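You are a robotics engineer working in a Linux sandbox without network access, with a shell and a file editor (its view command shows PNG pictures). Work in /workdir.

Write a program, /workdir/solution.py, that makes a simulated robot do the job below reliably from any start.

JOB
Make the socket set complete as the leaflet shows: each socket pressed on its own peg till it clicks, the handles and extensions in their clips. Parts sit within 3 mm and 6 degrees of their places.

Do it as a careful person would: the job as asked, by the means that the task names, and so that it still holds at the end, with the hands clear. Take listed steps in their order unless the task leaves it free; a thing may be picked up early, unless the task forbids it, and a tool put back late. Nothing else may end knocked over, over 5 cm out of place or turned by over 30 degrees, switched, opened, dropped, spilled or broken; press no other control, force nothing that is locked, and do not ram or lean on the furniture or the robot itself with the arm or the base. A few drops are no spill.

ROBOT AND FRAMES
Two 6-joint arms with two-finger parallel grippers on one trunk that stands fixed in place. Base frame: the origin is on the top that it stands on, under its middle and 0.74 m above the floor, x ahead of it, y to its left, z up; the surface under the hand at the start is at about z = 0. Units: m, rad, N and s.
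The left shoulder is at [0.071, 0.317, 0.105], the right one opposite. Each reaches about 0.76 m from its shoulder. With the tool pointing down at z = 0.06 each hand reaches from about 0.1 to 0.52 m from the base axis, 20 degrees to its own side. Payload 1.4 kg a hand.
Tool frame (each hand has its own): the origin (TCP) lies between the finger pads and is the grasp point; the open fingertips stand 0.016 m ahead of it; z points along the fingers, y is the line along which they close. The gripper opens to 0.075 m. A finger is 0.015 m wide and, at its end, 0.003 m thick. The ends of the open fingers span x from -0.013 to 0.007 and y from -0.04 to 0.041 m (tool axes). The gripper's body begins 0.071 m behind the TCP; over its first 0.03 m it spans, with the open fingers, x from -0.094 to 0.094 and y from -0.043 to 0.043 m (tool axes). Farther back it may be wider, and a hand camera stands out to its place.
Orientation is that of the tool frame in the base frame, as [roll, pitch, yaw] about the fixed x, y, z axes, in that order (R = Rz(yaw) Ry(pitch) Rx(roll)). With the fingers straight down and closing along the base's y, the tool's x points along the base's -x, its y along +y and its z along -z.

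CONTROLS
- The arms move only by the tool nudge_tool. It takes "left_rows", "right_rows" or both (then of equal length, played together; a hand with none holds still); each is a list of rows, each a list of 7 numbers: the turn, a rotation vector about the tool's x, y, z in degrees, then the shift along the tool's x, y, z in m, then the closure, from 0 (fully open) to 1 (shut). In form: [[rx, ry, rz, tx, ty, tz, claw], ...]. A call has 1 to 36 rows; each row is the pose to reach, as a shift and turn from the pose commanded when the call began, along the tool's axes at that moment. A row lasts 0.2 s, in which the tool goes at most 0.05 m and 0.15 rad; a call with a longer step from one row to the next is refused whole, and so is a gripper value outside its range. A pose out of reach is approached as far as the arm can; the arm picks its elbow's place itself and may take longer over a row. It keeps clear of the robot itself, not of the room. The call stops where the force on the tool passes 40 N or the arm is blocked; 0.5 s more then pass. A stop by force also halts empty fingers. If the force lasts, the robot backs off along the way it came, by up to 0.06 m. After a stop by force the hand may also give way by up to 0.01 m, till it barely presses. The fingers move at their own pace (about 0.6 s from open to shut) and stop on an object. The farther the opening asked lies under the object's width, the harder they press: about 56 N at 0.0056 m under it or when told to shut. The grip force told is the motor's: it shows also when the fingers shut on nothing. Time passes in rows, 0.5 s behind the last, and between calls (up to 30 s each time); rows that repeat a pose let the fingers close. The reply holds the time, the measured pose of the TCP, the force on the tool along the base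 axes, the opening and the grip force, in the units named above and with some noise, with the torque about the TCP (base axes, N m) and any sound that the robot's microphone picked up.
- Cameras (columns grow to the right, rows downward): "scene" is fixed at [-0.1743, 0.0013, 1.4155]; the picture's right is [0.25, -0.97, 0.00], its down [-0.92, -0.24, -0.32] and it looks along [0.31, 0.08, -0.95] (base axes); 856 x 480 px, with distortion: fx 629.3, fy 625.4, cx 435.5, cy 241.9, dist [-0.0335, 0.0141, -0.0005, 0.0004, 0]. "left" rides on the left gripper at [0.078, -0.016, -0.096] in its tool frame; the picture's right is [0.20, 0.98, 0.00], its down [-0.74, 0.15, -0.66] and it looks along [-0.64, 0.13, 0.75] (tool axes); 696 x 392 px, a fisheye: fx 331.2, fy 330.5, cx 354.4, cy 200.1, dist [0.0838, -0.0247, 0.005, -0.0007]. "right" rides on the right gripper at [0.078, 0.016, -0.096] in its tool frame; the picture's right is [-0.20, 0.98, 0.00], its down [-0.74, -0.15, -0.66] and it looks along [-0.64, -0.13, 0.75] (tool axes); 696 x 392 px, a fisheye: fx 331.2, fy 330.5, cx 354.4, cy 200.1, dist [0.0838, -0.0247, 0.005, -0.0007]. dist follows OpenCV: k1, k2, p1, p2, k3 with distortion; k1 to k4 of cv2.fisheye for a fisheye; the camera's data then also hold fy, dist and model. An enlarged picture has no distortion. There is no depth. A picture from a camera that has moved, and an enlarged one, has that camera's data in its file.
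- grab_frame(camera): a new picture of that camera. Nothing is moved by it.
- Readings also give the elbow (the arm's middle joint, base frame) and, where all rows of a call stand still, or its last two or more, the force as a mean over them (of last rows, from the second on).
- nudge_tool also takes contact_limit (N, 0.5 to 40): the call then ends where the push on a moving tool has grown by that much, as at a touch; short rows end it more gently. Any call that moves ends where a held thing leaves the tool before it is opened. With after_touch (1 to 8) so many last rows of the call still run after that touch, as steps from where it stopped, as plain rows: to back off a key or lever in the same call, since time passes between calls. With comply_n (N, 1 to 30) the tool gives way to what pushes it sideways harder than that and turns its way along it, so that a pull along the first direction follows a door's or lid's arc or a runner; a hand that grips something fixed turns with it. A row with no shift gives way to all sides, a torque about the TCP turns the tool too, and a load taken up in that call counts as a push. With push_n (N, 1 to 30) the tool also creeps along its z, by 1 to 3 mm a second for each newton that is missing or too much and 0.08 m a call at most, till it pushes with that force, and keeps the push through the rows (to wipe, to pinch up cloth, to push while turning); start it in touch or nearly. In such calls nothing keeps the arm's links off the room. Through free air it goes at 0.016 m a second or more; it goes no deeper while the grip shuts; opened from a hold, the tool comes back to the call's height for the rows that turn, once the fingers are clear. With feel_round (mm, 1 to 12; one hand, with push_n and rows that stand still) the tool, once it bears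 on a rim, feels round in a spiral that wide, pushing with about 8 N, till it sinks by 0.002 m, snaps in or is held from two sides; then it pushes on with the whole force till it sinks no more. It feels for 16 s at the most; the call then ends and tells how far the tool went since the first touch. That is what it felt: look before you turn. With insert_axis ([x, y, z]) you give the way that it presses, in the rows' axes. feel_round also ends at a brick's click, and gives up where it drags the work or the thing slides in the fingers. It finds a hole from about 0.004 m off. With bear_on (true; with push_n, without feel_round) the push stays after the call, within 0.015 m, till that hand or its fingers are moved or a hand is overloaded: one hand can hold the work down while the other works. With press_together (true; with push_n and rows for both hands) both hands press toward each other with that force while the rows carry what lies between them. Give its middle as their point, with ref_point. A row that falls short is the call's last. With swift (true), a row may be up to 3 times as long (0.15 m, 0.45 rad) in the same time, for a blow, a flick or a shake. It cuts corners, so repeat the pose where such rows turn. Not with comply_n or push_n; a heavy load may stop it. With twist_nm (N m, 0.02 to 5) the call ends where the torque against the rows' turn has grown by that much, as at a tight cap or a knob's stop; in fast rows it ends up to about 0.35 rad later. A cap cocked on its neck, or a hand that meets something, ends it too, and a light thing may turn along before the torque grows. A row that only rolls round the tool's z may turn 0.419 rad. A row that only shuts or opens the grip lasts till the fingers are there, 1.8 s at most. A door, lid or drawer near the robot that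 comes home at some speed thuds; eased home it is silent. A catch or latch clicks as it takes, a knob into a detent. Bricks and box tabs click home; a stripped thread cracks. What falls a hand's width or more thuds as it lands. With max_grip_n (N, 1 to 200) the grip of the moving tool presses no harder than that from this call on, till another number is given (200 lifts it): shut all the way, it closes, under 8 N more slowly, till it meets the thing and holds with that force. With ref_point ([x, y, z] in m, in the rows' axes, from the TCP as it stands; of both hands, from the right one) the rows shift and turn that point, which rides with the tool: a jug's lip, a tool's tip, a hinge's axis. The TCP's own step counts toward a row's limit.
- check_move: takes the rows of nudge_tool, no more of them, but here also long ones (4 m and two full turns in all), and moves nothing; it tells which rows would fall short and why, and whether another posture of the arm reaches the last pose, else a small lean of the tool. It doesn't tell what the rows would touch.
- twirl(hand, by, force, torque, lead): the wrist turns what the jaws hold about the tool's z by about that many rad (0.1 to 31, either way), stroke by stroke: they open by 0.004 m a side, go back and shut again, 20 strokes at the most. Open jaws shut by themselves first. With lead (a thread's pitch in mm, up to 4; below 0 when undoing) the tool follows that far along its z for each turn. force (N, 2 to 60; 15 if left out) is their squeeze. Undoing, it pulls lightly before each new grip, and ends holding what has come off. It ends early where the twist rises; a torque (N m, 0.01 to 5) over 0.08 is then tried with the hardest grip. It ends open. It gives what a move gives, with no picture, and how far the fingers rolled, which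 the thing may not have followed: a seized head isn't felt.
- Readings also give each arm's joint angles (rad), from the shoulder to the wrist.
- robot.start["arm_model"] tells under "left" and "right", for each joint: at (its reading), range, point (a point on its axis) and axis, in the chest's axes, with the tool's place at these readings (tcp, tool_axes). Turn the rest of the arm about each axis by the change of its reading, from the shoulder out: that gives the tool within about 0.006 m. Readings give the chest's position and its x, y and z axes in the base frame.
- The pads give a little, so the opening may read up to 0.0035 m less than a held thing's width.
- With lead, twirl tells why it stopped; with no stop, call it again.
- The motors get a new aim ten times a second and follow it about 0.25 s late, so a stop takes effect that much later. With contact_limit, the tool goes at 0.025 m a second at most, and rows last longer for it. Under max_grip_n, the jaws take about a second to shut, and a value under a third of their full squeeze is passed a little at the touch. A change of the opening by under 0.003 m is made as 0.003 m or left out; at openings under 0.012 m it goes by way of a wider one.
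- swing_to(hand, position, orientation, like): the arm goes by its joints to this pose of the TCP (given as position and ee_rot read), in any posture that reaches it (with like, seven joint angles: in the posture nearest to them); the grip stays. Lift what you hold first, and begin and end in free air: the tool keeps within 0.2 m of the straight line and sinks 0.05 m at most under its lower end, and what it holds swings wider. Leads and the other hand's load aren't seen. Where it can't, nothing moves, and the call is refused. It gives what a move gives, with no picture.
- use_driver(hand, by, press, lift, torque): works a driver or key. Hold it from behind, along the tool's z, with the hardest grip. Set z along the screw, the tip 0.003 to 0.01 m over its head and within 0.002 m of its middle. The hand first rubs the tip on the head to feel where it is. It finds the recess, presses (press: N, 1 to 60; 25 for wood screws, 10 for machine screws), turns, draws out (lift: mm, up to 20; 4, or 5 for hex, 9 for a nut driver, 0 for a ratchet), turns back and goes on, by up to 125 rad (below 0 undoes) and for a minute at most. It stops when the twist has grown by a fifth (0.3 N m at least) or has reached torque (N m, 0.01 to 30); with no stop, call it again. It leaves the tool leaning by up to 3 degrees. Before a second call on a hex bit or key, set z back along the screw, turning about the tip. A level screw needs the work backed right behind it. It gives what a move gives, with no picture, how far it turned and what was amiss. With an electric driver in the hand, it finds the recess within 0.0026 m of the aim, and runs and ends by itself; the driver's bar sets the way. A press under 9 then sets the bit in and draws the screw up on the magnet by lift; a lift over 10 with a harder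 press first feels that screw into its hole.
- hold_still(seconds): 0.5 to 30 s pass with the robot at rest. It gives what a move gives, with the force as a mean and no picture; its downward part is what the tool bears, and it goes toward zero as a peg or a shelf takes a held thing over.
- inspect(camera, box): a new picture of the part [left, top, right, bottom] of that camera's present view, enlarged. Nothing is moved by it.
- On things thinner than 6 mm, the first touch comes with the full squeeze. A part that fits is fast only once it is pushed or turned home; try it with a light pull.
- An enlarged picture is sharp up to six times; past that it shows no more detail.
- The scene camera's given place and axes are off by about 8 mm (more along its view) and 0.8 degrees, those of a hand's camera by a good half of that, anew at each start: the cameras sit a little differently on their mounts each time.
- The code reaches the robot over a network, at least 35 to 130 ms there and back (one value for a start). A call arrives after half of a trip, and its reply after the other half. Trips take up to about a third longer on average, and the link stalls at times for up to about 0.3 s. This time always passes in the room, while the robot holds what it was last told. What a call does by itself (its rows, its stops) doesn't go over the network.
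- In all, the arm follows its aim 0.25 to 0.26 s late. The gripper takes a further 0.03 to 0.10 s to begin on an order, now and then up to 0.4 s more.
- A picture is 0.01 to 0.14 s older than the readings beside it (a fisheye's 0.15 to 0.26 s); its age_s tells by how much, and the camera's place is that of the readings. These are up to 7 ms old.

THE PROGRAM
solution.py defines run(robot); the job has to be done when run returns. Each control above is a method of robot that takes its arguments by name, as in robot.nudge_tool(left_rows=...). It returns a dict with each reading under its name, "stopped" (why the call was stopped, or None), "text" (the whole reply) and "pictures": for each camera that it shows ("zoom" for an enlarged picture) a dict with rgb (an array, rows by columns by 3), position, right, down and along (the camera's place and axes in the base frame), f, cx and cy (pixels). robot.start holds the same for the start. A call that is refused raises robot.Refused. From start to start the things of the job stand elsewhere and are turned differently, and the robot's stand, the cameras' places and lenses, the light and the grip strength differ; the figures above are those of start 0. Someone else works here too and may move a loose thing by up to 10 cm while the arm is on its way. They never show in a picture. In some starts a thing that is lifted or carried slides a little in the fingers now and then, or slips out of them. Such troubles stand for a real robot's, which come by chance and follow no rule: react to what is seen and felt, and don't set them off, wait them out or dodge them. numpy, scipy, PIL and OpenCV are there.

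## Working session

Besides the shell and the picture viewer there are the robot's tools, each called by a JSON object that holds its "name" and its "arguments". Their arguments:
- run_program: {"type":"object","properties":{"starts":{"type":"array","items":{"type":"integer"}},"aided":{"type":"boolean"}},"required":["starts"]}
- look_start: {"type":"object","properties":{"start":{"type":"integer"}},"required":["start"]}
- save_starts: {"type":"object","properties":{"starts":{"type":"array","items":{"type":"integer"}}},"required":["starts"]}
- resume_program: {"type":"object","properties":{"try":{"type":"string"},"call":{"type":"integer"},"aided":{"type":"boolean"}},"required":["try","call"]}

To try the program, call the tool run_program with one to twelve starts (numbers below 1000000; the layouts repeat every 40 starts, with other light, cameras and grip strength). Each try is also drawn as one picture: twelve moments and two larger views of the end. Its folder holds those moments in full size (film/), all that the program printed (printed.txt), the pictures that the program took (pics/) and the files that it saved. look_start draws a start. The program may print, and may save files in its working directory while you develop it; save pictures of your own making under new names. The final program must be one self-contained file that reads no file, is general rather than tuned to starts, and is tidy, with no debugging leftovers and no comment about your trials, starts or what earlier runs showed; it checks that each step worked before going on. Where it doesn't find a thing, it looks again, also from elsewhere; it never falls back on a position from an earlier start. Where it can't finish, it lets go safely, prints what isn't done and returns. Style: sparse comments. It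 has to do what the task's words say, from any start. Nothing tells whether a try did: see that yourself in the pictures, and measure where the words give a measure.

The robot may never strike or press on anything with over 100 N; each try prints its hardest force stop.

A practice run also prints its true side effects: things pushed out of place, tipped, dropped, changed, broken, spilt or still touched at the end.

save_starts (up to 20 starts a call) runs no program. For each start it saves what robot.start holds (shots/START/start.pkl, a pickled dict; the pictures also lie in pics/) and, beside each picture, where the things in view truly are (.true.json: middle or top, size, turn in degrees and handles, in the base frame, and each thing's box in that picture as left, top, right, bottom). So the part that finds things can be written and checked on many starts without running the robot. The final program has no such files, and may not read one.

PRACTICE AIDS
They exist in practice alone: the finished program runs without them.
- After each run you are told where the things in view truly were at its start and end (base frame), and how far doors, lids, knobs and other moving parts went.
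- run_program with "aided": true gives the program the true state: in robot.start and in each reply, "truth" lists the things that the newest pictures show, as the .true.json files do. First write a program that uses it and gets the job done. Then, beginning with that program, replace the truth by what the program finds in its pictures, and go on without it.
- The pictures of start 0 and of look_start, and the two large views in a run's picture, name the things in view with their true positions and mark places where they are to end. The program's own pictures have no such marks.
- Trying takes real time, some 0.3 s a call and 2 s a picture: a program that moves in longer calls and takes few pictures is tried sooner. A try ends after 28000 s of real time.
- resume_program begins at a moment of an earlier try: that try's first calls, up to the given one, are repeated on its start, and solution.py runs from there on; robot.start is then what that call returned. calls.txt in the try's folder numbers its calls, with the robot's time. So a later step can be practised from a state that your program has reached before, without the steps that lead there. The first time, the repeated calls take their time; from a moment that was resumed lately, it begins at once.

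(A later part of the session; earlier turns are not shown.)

```bash
cd /workdir && wc -l src/*.py dev/*.py && cat mk.sh nt.sh && cat src/a_geom.py src/b_model.py
```

```text
   112 src/a_geom.py
   131 src/b_model.py
   239 src/c_vision.py
   195 src/d_parts.py
   215 src/e_arm.py
   245 src/f_world.py
   170 src/g_plan.py
   155 src/h_look.py
   207 src/i_job.py
    46 dev/base.py
    25 dev/cam.py
    22 dev/data.py
    57 dev/dbg.py
    15 dev/exp1.py
    28 dev/exp2.py
    28 dev/exp3.py
    18 dev/exp4.py
    41 dev/exp5.py
    11 dev/exp6.py
    23 dev/exp7.py
    26 dev/kin.py
    24 dev/logs.py
    41 dev/mock.py
    13 dev/run_survey.py
    87 dev/track.py
     8 dev/x1.py
    17 dev/x2.py
    16 dev/x3.py
    33 dev/x4.py
  2248 total
#!/bin/bash
cd /workdir; cat src/*.py "$@" > solution.py; python -m pyflakes solution.py 2>/dev/null; python -c "import ast;ast.parse(open('solution.py').read())"
#!/bin/bash
# nt.sh RUN [pattern-to-drop]
grep -v " in \[\|holder\|CHECK${2:+\|$2}" /workdir/runs/$1*/notes.txt | cut -c1-150 | sed 's/\.0\b//g; s/, /,/g; s/  */ /g'
"""Completes the socket set with both arms, guided by the hand cameras.

Poses are 4x4 matrices. Each arm is calibrated against the printed holder, so that both work in the holder's world.
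"""
from dataclasses import dataclass
from functools import cache

import cv2
import numpy as np
from scipy.optimize import least_squares
from scipy.spatial.transform import Rotation

MM = 1e-3
DEG = np.pi / 180
X, Y, Z = np.eye(3)
inv = np.linalg.inv
norm = np.linalg.norm


class Trouble(Exception):
    """A step did not work; the part in hand, if any, is still to be dealt with."""


# ---------------------------------------------------------------- poses and kinematics

def shift(p):
    p = np.asarray(p, float)
    T = np.zeros(p.shape[:-1] + (4, 4)) + np.eye(4)
    T[..., :3, 3] = p
    return T


def turn(v):
    v = np.asarray(v, float)
    T = shift(0 * v)
    T[..., :3, :3] = Rotation.from_rotvec(v.reshape(-1, 3)).as_matrix().reshape(v.shape + (3,))
    return T


def about(axis, angle):
    return turn(np.multiply.outer(angle, axis))


def untwist(v):
    return shift(v[..., :3]) @ turn(v[..., 3:])


def twist(T):
    v = Rotation.from_matrix(T[..., :3, :3].reshape(-1, 3, 3)).as_rotvec()
    return np.concatenate([T[..., :3, 3], v.reshape(T.shape[:-2] + (3,))], -1)


def apply(T, points):
    return np.asarray(points, float) @ T[..., :3, :3].swapaxes(-1, -2) + T[..., None, :3, 3]


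def at(T, point):
    return T[..., :3, :3] @ np.asarray(point, float) + T[..., :3, 3]


def unit(v):
    return v / (norm(v, axis=-1, keepdims=True) + 1e-12)


def grid(*axes):
    return np.stack(np.meshgrid(*axes, indexing='ij'), -1).reshape(-1, len(axes))


def downward(p, yaw, tilt):
    """Tool pose at p with the fingers down, tilted towards the heading yaw."""
    return shift(p) @ about(Z, yaw) @ about(Y, np.pi - tilt)


LINKS = np.array([[0, 0, 0], [0.02, 0, 0], [0, 0, 0.264], [-0.06, 0, 0.245], [0, 0, 0.074], [0, 0, 0]])
AXES = (Z, Y, Y, Y, X, Z)
WRIST_TO_TCP = np.array([0.044, 0, 0.1663])
LOWEST = np.array([-2.583, -1.536, 0.035, -1.536, -1.536, -2.059])
HIGHEST = np.array([2.583, 2.059, 3.054, 1.536, 1.536, 2.059])


def joint_frames(q):
    frames = [np.eye(4)]
    for j in range(6):
        frames.append(frames[-1] @ shift(LINKS[j]) @ about(AXES[j], q[..., j]))
    return frames[1:] + [frames[-1] @ shift(WRIST_TO_TCP)]


def forward(q):
    return joint_frames(q)[-1]


def inverse(T):
    """Joint angles for tool poses in the arm's own frame; NaN where out of reach."""
    wrist = at(T, -WRIST_TO_TCP)
    q1 = np.arctan2(wrist[..., 1], wrist[..., 0])
    M = about(Z, -q1) @ T
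    pitch = np.arctan2(M[..., 0, 2], M[..., 2, 2]) % (2 * np.pi)
    x = norm(wrist[..., :2], axis=-1) - LINKS[1, 0] - LINKS[4, 2] * np.sin(pitch)
    z = wrist[..., 2] - LINKS[4, 2] * np.cos(pitch)
    upper, fore = norm(LINKS[2:4], axis=1)
    cosine = (x * x + z * z - upper ** 2 - fore ** 2) / (2 * upper * fore)
    bend = np.arccos(np.where(abs(cosine) < 0.98, cosine, np.nan))
    q2 = np.arctan2(x, z) - np.arctan2(fore * np.sin(bend), upper + fore * np.cos(bend))
    q3 = bend + np.arctan2(-LINKS[3, 0], LINKS[3, 2])
    q5 = -np.arcsin(np.clip(M[..., 1, 2], -1, 1))
    return np.stack([q1, q2, q3, pitch - q2 - q3, q5, np.arctan2(M[..., 1, 0], M[..., 1, 1])], -1)


def joint_room(q):
    return np.nan_to_num(np.minimum(q - LOWEST, HIGHEST - q).min(-1), nan=-1.0)


# ---------------------------------------------------------------- the set

COLOURS = dict(red=(190, 45, 40), orange=(215, 120, 40), yellow=(210, 180, 60), green=(55, 140, 70),
               teal=(55, 160, 155), blue=(45, 90, 175), purple=(115, 70, 155), pink=(205, 130, 155),
               brown=(115, 72, 45), white=(205, 208, 205), black=(28, 28, 28), grey=(115, 122, 128),
               plate=(62, 65, 66), steel=(165, 172, 178), rim=(35, 65, 115), table=(135, 95, 85))
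# How the parts' surfaces look, from deep shade to full light.
SHADES = dict(red=[(42, 2, 1), (115, 8, 3), (205, 55, 45)], orange=[(72, 32, 1), (160, 72, 3), (220, 120, 40)],
              yellow=[(62, 46, 1), (155, 120, 4), (210, 180, 65)], green=[(8, 42, 17), (20, 100, 40), (55, 145, 70)],
              teal=[(10, 42, 42), (24, 100, 100), (55, 165, 160)], blue=[(4, 20, 48), (10, 48, 112), (45, 92, 180)],
              purple=[(32, 15, 36), (68, 34, 78), (115, 70, 155)], pink=[(88, 45, 58), (160, 86, 112), (210, 135, 160)],
              brown=[(30, 13, 3), (72, 33, 9), (100, 55, 22)], white=[(96, 91, 88), (150, 146, 142), (225, 225, 222)],
              grey=[(42, 42, 44), (70, 71, 75), (108, 113, 118)], black=[(2, 2, 2), (19, 13, 12), (40, 39, 39)],
              steel=[(92, 94, 98), (150, 155, 160), (255, 255, 255)],
              metal=[(14, 15, 16), (60, 65, 70), (140, 145, 150), (255, 255, 255)],
              red_grip=[(55, 3, 2), (150, 15, 10), (205, 60, 52), (180, 72, 64), (135, 42, 37), (105, 22, 21)],
              yellow_grip=[(80, 60, 2), (165, 130, 5), (218, 182, 65), (200, 175, 110), (150, 122, 48)])
HOLDER_HALF = np.array([185, 112]) * MM
PLATE = 12 * MM
RIM_TOP, RIM_WIDTH = 16 * MM, 3.7 * MM
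PEG_RADIUS = 6 * MM
PEG_TOP = 25 * MM
END_PLAY = 2.5 * MM
TALLEST = 80 * MM
LEAFLET_SIZE = np.array([0.42, 0.297])
LEAFLET_LEAN = 60 * DEG
LYING = about(Y, np.pi / 2) @ about(Z, np.pi)


@dataclass(eq=False)
class Part:
    """A solid of revolution about its own z axis, as (from, to, radius, colour) sections."""
    name: str
    sections: list
    home: np.ndarray
    pose: np.ndarray = None
    seated: bool = False
    fallen: bool = False
    last_seen: np.ndarray = None

    @property
    def length(self):
        return self.sections[-1][1]

    @property
    def radius(self):
        return max(section[2] for section in self.sections)

    @property
    def weights(self):
        return np.array([(z1 - z0) * np.pi * r * r * (1.5e4 if 'grip' in str(colour) else 5e4) for z0, z1, r, colour in self.sections])

    @property
    def weight(self):
        return self.weights.sum()

    @property
    def balance(self):
        return np.average([(z0 + z1) / 2 for z0, z1, *_ in self.sections], weights=self.weights)

    def radius_at(self, z):
        return next(r for _, z1, r, _ in self.sections if z <= z1)

    @property
    def middle(self):
        return at(self.pose, Z * self.length / 2)

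    @property
    def toppled(self):
        return isinstance(self, Socket) and self.pose[2, 2] < 0.7

    def lose(self, fallen=False):
        self.last_seen, self.pose, self.seated = self.middle, None, False
        self.fallen |= fallen


class Socket(Part):
    def __init__(self, colour, size, u, v, deep=False):
        height = 66 if deep else 42 if size >= 24 else 38
        top = 0.665 * size + 1
        foot = min(max(top, 11), 15)
        body = 'black' if deep else 'steel'
        sections = [(0, 20, foot, body), (20, height - 14, top, body),
                    (height - 14, height - 2.8, top + 0.12, colour), (height - 2.8, height, top, body)]
        super().__init__(f'{"deep " if deep else ""}{colour} socket', [(a * MM, b * MM, r * MM, c) for a, b, r, c in sections],
                         shift([u * MM, v * MM, PLATE]))
        self.colour, self.deep, self.top_radius = colour, deep, top * MM
        self.rest, self.key = np.eye(4), self.sections[2]
        self.on_its_side, self.upside_down = shift(Z * self.radius) @ LYING, shift(Z * self.length) @ about(X, np.pi)
        self.datum, self.clearance = 0.0, 17 * MM
        self.mounts = [(self.home[:3, 3], np.array([PEG_RADIUS, PEG_TOP - PLATE]))]


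class Tool(Part):
    """Borders are where its leading colour ends, as (direction, corners of the profile)."""

    def __init__(self, name, sections, home, pitch, clips, grips, borders):
        super().__init__(name, [(a * MM, b * MM, r * MM, c) for a, b, r, c in sections], shift(np.r_[home, 30.5] * MM) @ LYING)
        self.clips, self.grips = np.array(clips) * MM, np.array(grips) * MM
        self.borders = [(way, np.array(corners) * MM) for way, corners in borders]
        self.datum, self.clearance = self.clips.mean(), 14 * MM
        self.key = self.sections[self.sections[0][3] == 'steel']
        self.rest = shift(Z * self.sections[0][2]) @ about(Y, pitch * DEG) @ LYING
        self.mounts = [(at(self.home, Z * z) - Z * 7.5 * MM, np.array([4 * MM, self.radius_at(z) + 4.7 * MM, 12 * MM])) for z in self.clips]
        self.mounts += [(at(self.home, Z * z) - Z * 10.5 * MM, np.array([1.5, 8, 8]) * MM) for z in (-3.3 * MM, self.length + 3.3 * MM)]

    def lodged(self, slide):
        """Its pose in the holder's frame when slid so far from home, riding up on an end stop if that is too far."""
        end, clip = (self.length, self.clips[0]) if slide > 0 else (0, self.clips[1])
        lift = (self.radius_at(end) - 2.5 * MM) * (abs(slide) > END_PLAY) * (self.radius_at(end) < 0.015 or 0.4)
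        return self.home @ shift(Z * clip) @ about(Y, lift / (end - clip)) @ shift(Z * (slide - clip))


def make_parts():
    """All parts in the leaflet's order, with their homes in the holder's frame."""
    back_row = zip(('red', 'orange', 'yellow', 'green', 'teal', 'blue', 'purple', 'pink'),
                   (32, 30, 27, 24, 22, 19, 17, 15), (-150.6, -96.75, -46.15, 0.45, 43.7, 83.7, 120.3, 154.4))
    front_row = zip(('brown', 'white', 'black', 'grey', 'red', 'yellow', 'green', 'blue'),
                    (14, 13, 12, 10, 21, 19, 17, 13), (np.arange(8) - 3.5) * 43.33)
    return ([Socket(colour, size, u, 78) for colour, size, u in back_row]
            + [Socket(colour, size, u, 14, deep=u > 0) for colour, size, u in front_row]
            + [Tool('ratchet handle', [(0, 98, 12.7, 'red_grip'), (98, 194, 7.5, 'steel'), (194, 230, 18, None)],
                    (-170.3, -38), 0.7, (30, 170), (122,), [(1, [(93, 11.8), (98.3, 8)])]),
               Tool('short extension', [(0, 20, 11, 'steel'), (20, 76, 8, 'steel'), (76, 90, 6.4, 'steel')],
                    (78.9, -38), 3.0, (27.5, 61), (42, 44, 46), [(-1, [(0, 10.5)]), (1, [(90, 6.4)])]),
               Tool('spinner handle', [(0, 80, 13, 'yellow_grip'), (80, 146, 8, 'steel'), (146, 160, 6.4, 'steel')],
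                    (7.8, -84), 0.0, (25, 124.5), (62,), [(1, [(77, 13), (84, 8)])]),
               Tool('long extension', [(0, 20, 11, 'steel'), (20, 146, 8, 'steel'), (146, 160, 6.4, 'steel')],
                    (-168.2, -84), 1.7, (35, 125), (54, 64, 94, 106), [(-1, [(0, 10.5)]), (1, [(160, 6.4)])])])
```

```bash
cd /workdir && cat src/e_arm.py src/f_world.py
```

```text
# ---------------------------------------------------------------- an arm

FULL_OPENING = 75 * MM


class Arm:
    """Moves one arm in true poses, making up for its friction and for the errors of its readings."""
    FRICTION = np.array([9, 15, 16, 12, 12, 13]) * 1e-3
    STIFFNESS = np.array([60, 60, 45, 14, 14, 14])
    PLAY = np.array([3.2, 1.4, 1.1, 2.6, 3.6, 6.2]) * 1e-3
    # Spread of the errors: twist of the base, joint offsets, twist of the camera's mount.
    SPREAD = np.array([25, 25, 8, 20, 20, 25, 5, 20, 20, 70, 30, 60, 2, 2, 7, 6, 6, 6]) * 1e-3
    REPEATABILITY = np.array([0.5, 0.5, 0.5, 2.7, 2.7, 2.7]) * 1e-3

    def __init__(self, robot, hand):
        self.robot, self.hand, self.reply = robot, hand, robot.start
        self.side = 1 if hand == 'left' else -1
        model = robot.start['arm_model'][hand]
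        self.read_base = shift(np.add([*model['point'][0][:2], model['point'][1][2]], robot.start['chest position']))
        self.read_mount = inv(self.read_pose()) @ camera_pose(robot.start['pictures'][hand])
        self.lens = View(robot.start['pictures'][hand])
        self.gain = np.ones(3, np.float32)
        self.errors = np.zeros(len(self.SPREAD))
        self.sightings = []
        self.refused = []
        self.aim, self.aim_known = self.joints, False
        self.edges = np.array([-self.FRICTION, self.FRICTION])
        self.opening = FULL_OPENING
        self.held = None
        self.hold = None
        self.width = 0.0
        self.clicked = False

    def reading(self, name):
        return self.reply[f'{self.hand}_{name}']

    def read_pose(self):
        T = shift(self.reading('position'))
        T[:3, :3] = Rotation.from_euler('xyz', self.reading('ee_rot')).as_matrix()
        return T

    @property
    def joints(self):
        return inverse(inv(self.read_base) @ self.read_pose())

    @property
    def base(self):
        return self.read_base @ untwist(self.errors[:6])

    @property
    def mount(self):
        return self.read_mount @ untwist(self.errors[12:])

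    @property
    def pose(self):
        return self.pose_for(self.with_play(self.joints))

    @property
    def parking(self):
        return inverse(downward([0.16, 0, 0.05], 0, 0.06)) - self.errors[6:12]

    def with_play(self, q):
        return q + self.PLAY * np.tanh((q - self.aim) / 0.003)

    def pose_for(self, q):
        return self.base @ forward(q + self.errors[6:12])

    def joints_for(self, T):
        return inverse(inv(self.base) @ T) - self.errors[6:12]

    def reaches(self, T, room=0.05):
        q = self.joints_for(T)
        return np.minimum(joint_room(q), joint_room(q + self.errors[6:12])) > room

    # -- seeing

    def look(self, box=None):
        if box is None:
            view = View(self.robot.grab_frame(camera=self.hand)['pictures'][self.hand])
        else:
            view = View(self.robot.inspect(camera=self.hand, box=[int(b) for b in box])['pictures']['zoom'])
        view.joints = self.with_play(inverse(inv(self.read_base) @ view.read_pose @ inv(self.read_mount)))
        view.opening = self.reading('gripper_width')
        return self.place_view(view)

    def place_view(self, view):
        view.tool = self.pose_for(view.joints)
        view.pose = view.tool @ self.mount
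        view.gain = self.gain
        view.codes = np.where(hand_cover(view), -1, colour_codes(view.smooth(0.6)))
        return view

    def calibrate(self, q, camera, information):
        """Adds a measured camera pose and fits the arm's errors to all of them."""
        covariance = inv(information + np.eye(6)) + np.diag(self.REPEATABILITY ** 2)
        self.sightings.append((q, camera, np.linalg.cholesky(inv(covariance)).T))
        joints, cameras, weights = map(np.array, zip(*self.sightings))

        def misses(e):
            tools = self.read_base @ untwist(e[:6]) @ forward(joints + e[6:12])
            miss = twist(inv(tools) @ cameras @ inv(self.read_mount @ untwist(e[12:])))
            return np.r_[(weights @ miss[..., None]).ravel(), e / self.SPREAD]

        self.errors = least_squares(misses, self.errors, loss='huber', f_scale=2.5, x_scale=self.SPREAD).x

    # -- moving

    def resync(self, rise=0.0):
        """Commands an absolute pose, for use in free air when the commanded pose is not known."""
        T = shift(Z * rise) @ self.read_pose()
        self.reply = self.robot.swing_to(hand=self.hand, position=T[:3, 3].tolist(), like=self.reading('joint angles'),
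                                         orientation=Rotation.from_matrix(T[:3, :3]).as_euler('xyz').tolist())
        self.aim, self.aim_known = inverse(inv(self.read_base) @ T), not self.reply['stopped']

    def nudge(self, rows, **options):
        self.reply = self.robot.nudge_tool(**{f'{self.hand}_rows': np.asarray(rows, float).tolist()}, **options)
        self.clicked |= any('snap' in line or 'click' in line for line in self.reply['text'].splitlines() if 'heard' in line)
        if self.held and self.reading('gripper_width') < self.width - 4 * MM or 'left the tool' in (self.reply['stopped'] or ''):
            self.aim, self.aim_known = self.joints, False
            part, self.held = self.held, None
            if part:
                part.pose = self.pose @ self.hold
                part.lose(fallen=True)
            raise Trouble(f'something slipped out of the {self.hand} hand')

    def send(self, aims, opening=None, **options):
        """Plays joint aims as rows, split so that no row and no call is too long."""
        self.opening = self.opening if opening is None else opening
        rows = [self.aim]
        for aim in np.clip(aims, LOWEST + 0.002, HIGHEST - 0.002):
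            step = twist(inv(forward(rows[-1])) @ forward(aim))
            count = int(max(norm(step[:3]) / 0.04, norm(step[3:]) / 0.125)) + 1
            rows.extend(np.linspace(rows[-1], aim, count + 1)[1:])
        for first in range(1, len(rows), 36):
            chunk = np.array(rows[first:first + 36])
            moves = twist(inv(forward(self.aim)) @ forward(chunk))
            table = np.c_[moves[:, 3:] / DEG, moves[:, :3], np.full(len(chunk), 1 - self.opening / FULL_OPENING)]
            self.nudge(table, **options)
            self.aim = chunk[-1]
            if 'body' in (self.reply['stopped'] or ''):
                ahead = min(abs(chunk - self.joints).max(1).argmin() + 1, len(chunk) - 1)
                self.refused += [chunk[ahead]]
            if self.reply['stopped'] or abs(self.joints - self.aim).max() > 0.15:
                self.aim, self.aim_known = self.joints, False
                raise Trouble(f'the {self.hand} arm stopped: {self.reply["stopped"] or "short of its aim"}')

    def yielding(self, q, point, force):
        """How far the joints give way to a force on a point of the tool."""
        frames = joint_frames(q)
        point = at(frames[-1], point)
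        torques = [frame[:3, :3] @ axis @ np.cross(point - frame[:3, 3], force) for frame, axis in zip(frames, AXES)]
        return np.array(torques) / self.STIFFNESS

    def sag(self, q):
        if self.held is None:
            return np.zeros(6)
        return self.yielding(q, at(self.hold, Z * self.held.balance), -Z * self.held.weight)

    def follow(self, path, opening=None, learn=True, **options):
        """Leads each joint by its friction and its load, so that the arm itself passes through the path."""
        aims, rest, lead = [], self.with_play(self.joints), np.zeros(6)
        ahead = self.aim - rest + self.sag(rest)
        for q in path:
            moving = abs(q - rest) > 0.002
            lead = np.where(moving, np.sign(q - rest), lead)
            rest = np.where(moving, q, rest)
            ahead = np.where(lead, np.where(lead > 0, self.edges[1], self.edges[0]) + lead * self.PLAY, ahead)
            aims.append(rest + ahead - self.sag(q))
        self.send(aims + aims[-1:], opening, **options)
        if learn:
            lag = np.clip(rest + lead * self.PLAY - self.joints, -0.02, 0.02)
            self.edges += 0.5 * lag * np.array([lead < 0, lead > 0])

    def line(self, goal, step=0.015, opening=None, **options):
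        """Moves the tool along a straight line."""
        start = self.pose
        move = twist(inv(start) @ goal)
        count = int(max(norm(move[:3]) / step, norm(move[3:]) / 0.08)) + 1
        parts = np.r_[np.arange(1, count), count - 0.3, count] / count
        path = self.joints_for(start @ untwist(np.outer(parts, move)))
        if np.isnan(path).any() or joint_room(path[-1]) < 0:
            raise Trouble(f'a pose is out of reach for the {self.hand} arm')
        self.follow(path, opening, **options)

    def settle(self, goal, point, tolerance, tries=5):
        """Repeats the move until a point of the tool is near enough to where the goal has it."""
        for _ in range(tries):
            self.line(goal)
            miss = at(self.pose, point) - at(goal, point)
            note('     in', miss / MM)
            if norm(miss * [1, 1, 0.6]) < tolerance:
                break

    def swing(self, waypoints, opening=None):
        """Moves joint by joint through the waypoints."""
        path = [self.joints]
        for q in waypoints:
            span = max(abs(q - path[-1]).max() / 0.08, norm((forward(q) - forward(path[-1]))[:3, 3]) / 0.03)
            count = int(span) + 1
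            path.extend(path[-1] + np.outer(np.r_[np.arange(1, count), count - 0.3, count] / count, q - path[-1]))
        self.follow(path[1:], opening)

    def push(self, aim, point, force):
        """Presses a point of the tool straight down, by aiming past where the arm rests."""
        try:
            self.send([aim + self.yielding(self.joints, point, -Z * force)] * 2)
        except Trouble:
            self.resync()
            if self.held is None:
                raise

    def set_opening(self, opening):
        self.send([self.aim] * 3, opening)


# ---------------------------------------------------------------- clearance and routes

def hand_spheres(opening):
    """The gripper as rows of x, y, z and radius in the tool's frame."""
    rows = []
    for z in (16, 10, 4, -2, -10, -20, -30, -42, -54):
        back = np.interp(z, [-54, -49, -39, -20, 1, 16], [-97, -80, -60, -40, -20, -6])
        thick = np.interp(z, [-54, -30, -10, 16], [22, 14, 7, 3])
        for x in np.linspace(back, 7, int((7 - back) / (7 if z > -15 else 16)) + 2):
            rows += [(x, side * (opening / 2 / MM + y), z, 0) for side in (-1, 1) for y in (0, thick)]
    rows += [(x, y, -78, 16) for x in np.linspace(-86, 0, 6) for y in np.linspace(-34, 34, 5)]
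    rows += [(x, y, -108, 21) for x in (30, 58, 86) for y in (-18, 18)]
    rows += [(-44, 0, z, 32) for z in (-110, -140, -170)]
    return np.array(rows) * MM


def silhouette(view, solids, grow):
    """The pixels that convex solids, given by their points, cover."""
    mask = np.zeros(view.size[::-1], np.uint8)
    for points in solids:
        cv2.fillConvexPoly(mask, cv2.convexHull(np.clip(view.project(points), -5e3, 5e3).astype(np.int32)), 1)
    return cv2.dilate(mask, np.ones((2 * grow + 1,) * 2, np.uint8)) > 0


def hand_cover(view):
    """The pixels of a hand camera's view that its own fingers cover, and the picture's border."""
    points = hand_spheres(view.opening)[:, :3]
    solids = [points[(side * points[:, 1] > 0) & (points[:, 2] > low) & (points[:, 2] < high)]
              for side in (-1, 1) for low, high in ((-0.021, 0.02), (-0.06, -0.019))]
    solids.append(grid([-0.09, 0.007], np.linspace(-0.045, 0.045, 5), [-0.064, -0.075]))
    mask = silhouette(view, [apply(view.tool, solid) for solid in solids], 4)
    return np.pad(mask[3:-3, 3:-3], 3, constant_values=True)


def part_solids(part, pose):
    """The part as short cylinders."""
    return [apply(pose, on_side(range(0, 360, 30), r, z)) for z0, z1, r, _ in part.sections
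            for ends in [np.linspace(z0, z1, int((z1 - z0) / 0.04) + 2)] for z in zip(ends, ends[1:])]


def part_surface(part):
    return np.array([(r * np.cos(a), r * np.sin(a), z) for z0, z1, r, _ in part.sections
                     for z, a in grid(np.linspace(z0, z1, int((z1 - z0) / 0.015) + 2), np.arange(8) * np.pi / 4)])


# Spheres of the links as joint frame, x, y, z and radius.
LINK_SPHERES = ([(1, 0, 0, z, 40) for z in range(120, 240, 36)] + [(2, 0, 0, 0, 50), (2, -48, 0, 0, 46)]
                + [(2, -60, 0, z, 36) for z in range(40, 220, 42)]
                + [(3, 0, 0, 0, 44), (3, 0, 0, 74, 38), (3, -38, 0, 74, 40), (3, -72, 0, 74, 40)])
BODY_SPHERES = ([(0, 0, 0, z, 62) for z in (-90, -50)] + [(1, 0, y, 0, 41) for y in (-30, 0, 30)]
                + [(1, 0, 0, z, 51) for z in range(30, 240, 25)])
LINK_RADII = np.array([row[4] for row in LINK_SPHERES]) * MM


def link_centres(arm, q):
    frames = [arm.base @ frame for frame in joint_frames(q + arm.errors[6:12])[:4]]
    return np.stack([at(frames[j], np.array(p) * MM) for j, *p, _ in LINK_SPHERES], -2)


def gaps(points, centres, radii):
    """Distance from each point to the nearest of the spheres."""
    squares = (points ** 2).sum(-1)[..., None] + (centres ** 2).sum(-1)[:, None] - 2 * points @ centres.swapaxes(1, 2)
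    return (np.sqrt(np.maximum(squares, 0)) - radii).min(-1)


def body_slack(q, spheres, side):
    """Room between the hand and its own shoulder and upper arm, as the robot's own guard reckons it."""
    spheres = np.vstack([spheres[spheres[:, 0] < 0.025], np.array([[70, -16 * side, z, r] for z, r in ((-110, 14), (-155, 34))]) * MM])
    frames = joint_frames(q)
    body = np.stack([at(frames[j], np.array(p) * MM) for j, *p, _ in BODY_SPHERES], 1)
    return (gaps(apply(frames[-1], spheres[:, :3]), body, np.array(BODY_SPHERES)[:, 4] * MM) - spheres[:, 3]).min(1)


@dataclass
class Obstacle:
    """A box, or a cylinder about z, given by its middle's pose and half sizes, and the room to leave around it."""
    pose: np.ndarray
    half: np.ndarray
    room: float

    def distance(self, points):
        local = abs((points - self.pose[:3, 3]) @ self.pose[:3, :3])
        if len(self.half) == 2:
            local = np.stack([np.hypot(local[..., 0], local[..., 1]), local[..., 2]], -1)
        beyond = local - self.half
        return norm(np.maximum(beyond, 0), axis=-1) + np.minimum(beyond.max(-1), 0) - self.room


def part_obstacles(part, pose, room):
    return [Obstacle(pose @ shift(Z * (z0 + z1) / 2), np.array([r, (z1 - z0) / 2]), room)
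            for z0, z1, r, _ in part.sections]


TABLE_HALF_WIDTH = 0.615
PARKED_HAND = np.array([(x, 0, z) for x in (-0.06, 0, 0.06) for z in (-0.02, -0.09)])


class World:
    """What is known to stand where."""

    def __init__(self, arms):
        self.arms = arms
        self.parts = make_parts()
        self.holder = None
        self.table_middle = None
        self.leaflet = None

    def home(self, part):
        return self.holder @ part.home

    @property
    def pole(self):
        return np.mean([(a.base @ inv(a.read_base))[:3, 3] for a in self.arms], 0) * [1, 1, 0]

    def fixtures(self):
        """Tall things, which the whole arm has to avoid."""
        foot, width = self.holder @ shift(Y * (HOLDER_HALF[1] - 0.01)), 0.7
        if self.leaflet is not None:
            foot, width = self.leaflet, LEAFLET_SIZE[0]
        sheet = foot @ about(X, LEAFLET_LEAN) @ shift([0, LEAFLET_SIZE[1] / 2, -0.08])
        wall = shift([0, self.table_middle[1] - TABLE_HALF_WIDTH - 1, 0])
        return [Obstacle(sheet, np.r_[width / 2, LEAFLET_SIZE[1] / 2, 0.08], 0.01),
                Obstacle(shift(self.pole), np.array([0.05, 0.06]), 0.0),
                Obstacle(shift(self.pole) @ about(Y, -0.18), np.array([0.038, 1.0]), 0.0), Obstacle(wall, np.array([3.0, 1.0, 3.0]), 0.0)]

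    def obstacles(self, without=()):
        """Low things, which only the hand can meet."""
        floor = 0 if all(part.pose is not None for part in self.parts) else TALLEST
        found = [Obstacle(shift(Z * (floor - 1)), np.ones(3), -4 * MM),
                 Obstacle(self.holder @ shift(Z * PLATE / 2), np.r_[HOLDER_HALF, PLATE / 2], -2 * MM)]
        for a in self.arms:
            foot = shift(a.base[:3, 3] * [1, 1, 0])
            found += [Obstacle(foot, np.array([0.042, 0.1]), 0.0), Obstacle(foot, np.array([0.037, 0.102, 0.003]), -4 * MM)]
        for part in self.parts:
            if part.pose is not None and part not in without:
                found += part_obstacles(part, part.pose, 0.0 if part.seated else 2 * MM)
            found += [Obstacle(self.holder @ shift(middle), half, 0.0) for middle, half in part.mounts]
        return found

    def slack(self, arm, q, opening, without=(), carrying=None):
        """Least distance from the arm at each of the joint poses q to anything else, up to 0.05 m."""
        spheres = hand_spheres(opening)
        if carrying:
            part, hold = carrying
            spheres = np.vstack([spheres, np.pad(apply(hold, part_surface(part)), ((0, 0), (0, 1)))])
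        tools = arm.pose_for(q)
        points, radii = apply(tools, spheres[:, :3]), spheres[:, 3]
        least = np.full(len(q), 0.05)
        fixtures = self.fixtures()
        obstacles = fixtures + self.obstacles(without)
        for group in (spheres[:, 2] < -0.025, spheres[:, 2] >= -0.025):
            some, sizes = points[:, group], radii[group]
            middles = some.mean(1)
            extent = (norm(some[0] - middles[0], axis=1) + sizes).max()
            for obstacle in obstacles:
                near = obstacle.distance(middles) - extent < least
                if near.any():
                    least[near] = np.minimum(least[near], (obstacle.distance(some[near]) - sizes).min(1))
        links = link_centres(arm, q)
        for fixture in fixtures:
            least = np.minimum(least, (fixture.distance(links) - LINK_RADII).min(1))
        outer = (radii > 0) | (np.arange(len(radii)) % 7 == 0)
        mine, sizes = points[:, outer], radii[outer]
        least = np.minimum(least, body_slack(q, spheres[outer], arm.side))
        other = next(a for a in self.arms if a is not arm)
        theirs = np.vstack([link_centres(other, other.parking), apply(other.pose_for(other.parking), PARKED_HAND)])
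        mine, sizes = np.concatenate([mine, links], 1), np.r_[sizes, LINK_RADII]
        least = np.minimum(least, (gaps(mine, theirs[None], 0.065) - sizes).min(1))
        for refused in arm.refused:
            least[abs(q - refused).max(1) < 0.15] = -0.01
        return least

    def neighbours(self, part, reach):
        """The loose parts within reach of this one, nearest first."""
        surface = apply(part.pose, part_surface(part))
        gap = {other: min(thing.distance(surface).min() for thing in part_obstacles(other, other.pose, 0))
               for other in self.parts if other is not part and other.pose is not None and not other.seated}
        return sorted((other for other in gap if gap[other] < reach), key=gap.get)

    def free_spots(self, without=()):
        """Points of the table on which nothing is known to stand."""
        spots = grid(np.arange(-0.03, 0.66, 0.004), self.table_middle[1] + np.arange(-0.6, 0.6, 0.004), [0])
        free = (abs(apply(inv(self.holder), spots)[:, :2]) > HOLDER_HALF).any(1)
        free &= (abs(apply(inv(self.leaflet), spots)[:, :2] - [0, 0.09]) > [LEAFLET_SIZE[0] / 2, 0.09]).any(1)
        for part in self.parts:
            if part.pose is not None and not part.seated and part not in without:
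                for thing in part_obstacles(part, part.pose, 6 * MM):
                    free &= thing.distance(spots + Z * thing.pose[2, 3]) > 0
        return spots[free]

    def hidden(self, eyes, points):
        """Whether the leaflet lies between each eye and each point."""
        if self.leaflet is None:
            return np.zeros((len(eyes), len(points)), bool)
        to_sheet = inv(self.leaflet @ about(X, LEAFLET_LEAN))
        a, b = apply(to_sheet, eyes)[:, None], apply(to_sheet, points)[None]
        crossing = a + (b - a) * (a[..., 2:] / (a[..., 2:] - b[..., 2:] + 1e-9))
        return (a[..., 2] * b[..., 2] < 0) & (abs(crossing[..., 0]) < LEAFLET_SIZE[0] / 2)

    def route(self, arm, goal, opening, rng, margin=0.018):
        """Joint waypoints to the goal that keep clear of everything."""
        start = arm.joints
        extra = dict(without=[arm.held], carrying=(arm.held, arm.hold)) if arm.held else {}

        def slack(q):
            return self.slack(arm, q, max(opening, arm.opening), **extra)

        ends = slack(np.array([start, goal]))

        def clear(a, b):
            q = np.linspace(a, b, int(abs(b - a).max() / 0.06) + 2)
            tools = arm.pose_for(q)[:, :3, 3]
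            need = margin
            for end, room in zip((start, goal), ends):
                need = np.minimum(need, room - 0.002 + 0.2 * norm(tools - arm.pose_for(end)[:3, 3], axis=1))
            return bool((slack(q) > need).all())

        if clear(start, goal):
            return [goal]
        for rise in (0.02, 0.04, 0.065, 0.1):
            a, b = (q - np.eye(6)[1] * rise / norm(forward(q)[:2, 3]) for q in (start, goal))
            if min(joint_room(a), joint_room(b)) > 0.03 and clear(a, b) and clear(start, a) and clear(b, goal):
                return [a, b, goal]
        vias = start + np.clip(rng.uniform(-0.3, 1.3, (500, 1)), 0, 1) * (goal - start)
        vias[:, 1:5] += rng.random((500, 1)) * (arm.parking - vias)[:, 1:5]
        vias += rng.normal(0, 1, (500, 6)) * rng.uniform(0.02, 0.4, (500, 1))
        vias = vias[(joint_room(vias) > 0.05) & (abs(vias[:, 1:4].sum(1) - np.pi) < 0.9)]
        vias = vias[slack(vias) > margin]
        vias = vias[np.argsort(norm(vias - start, axis=1) + norm(vias - goal, axis=1))]
        outward, inward = [], []
        for via in vias:
            first, last = clear(start, via), clear(via, goal)
            if first and last:
                return [via, goal]
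            outward += [via] * first
            inward += [via] * last
            pairs = [(via, q) for q in inward[-6:]] * first + [(q, via) for q in outward[-6:]] * last
            for pair in pairs:
                if clear(*pair):
                    return [*pair, goal]
        if margin > 0.008:
            return self.route(arm, goal, opening, rng, 0.6 * margin)
        raise Trouble(f'no clear route for the {arm.hand} arm')
```

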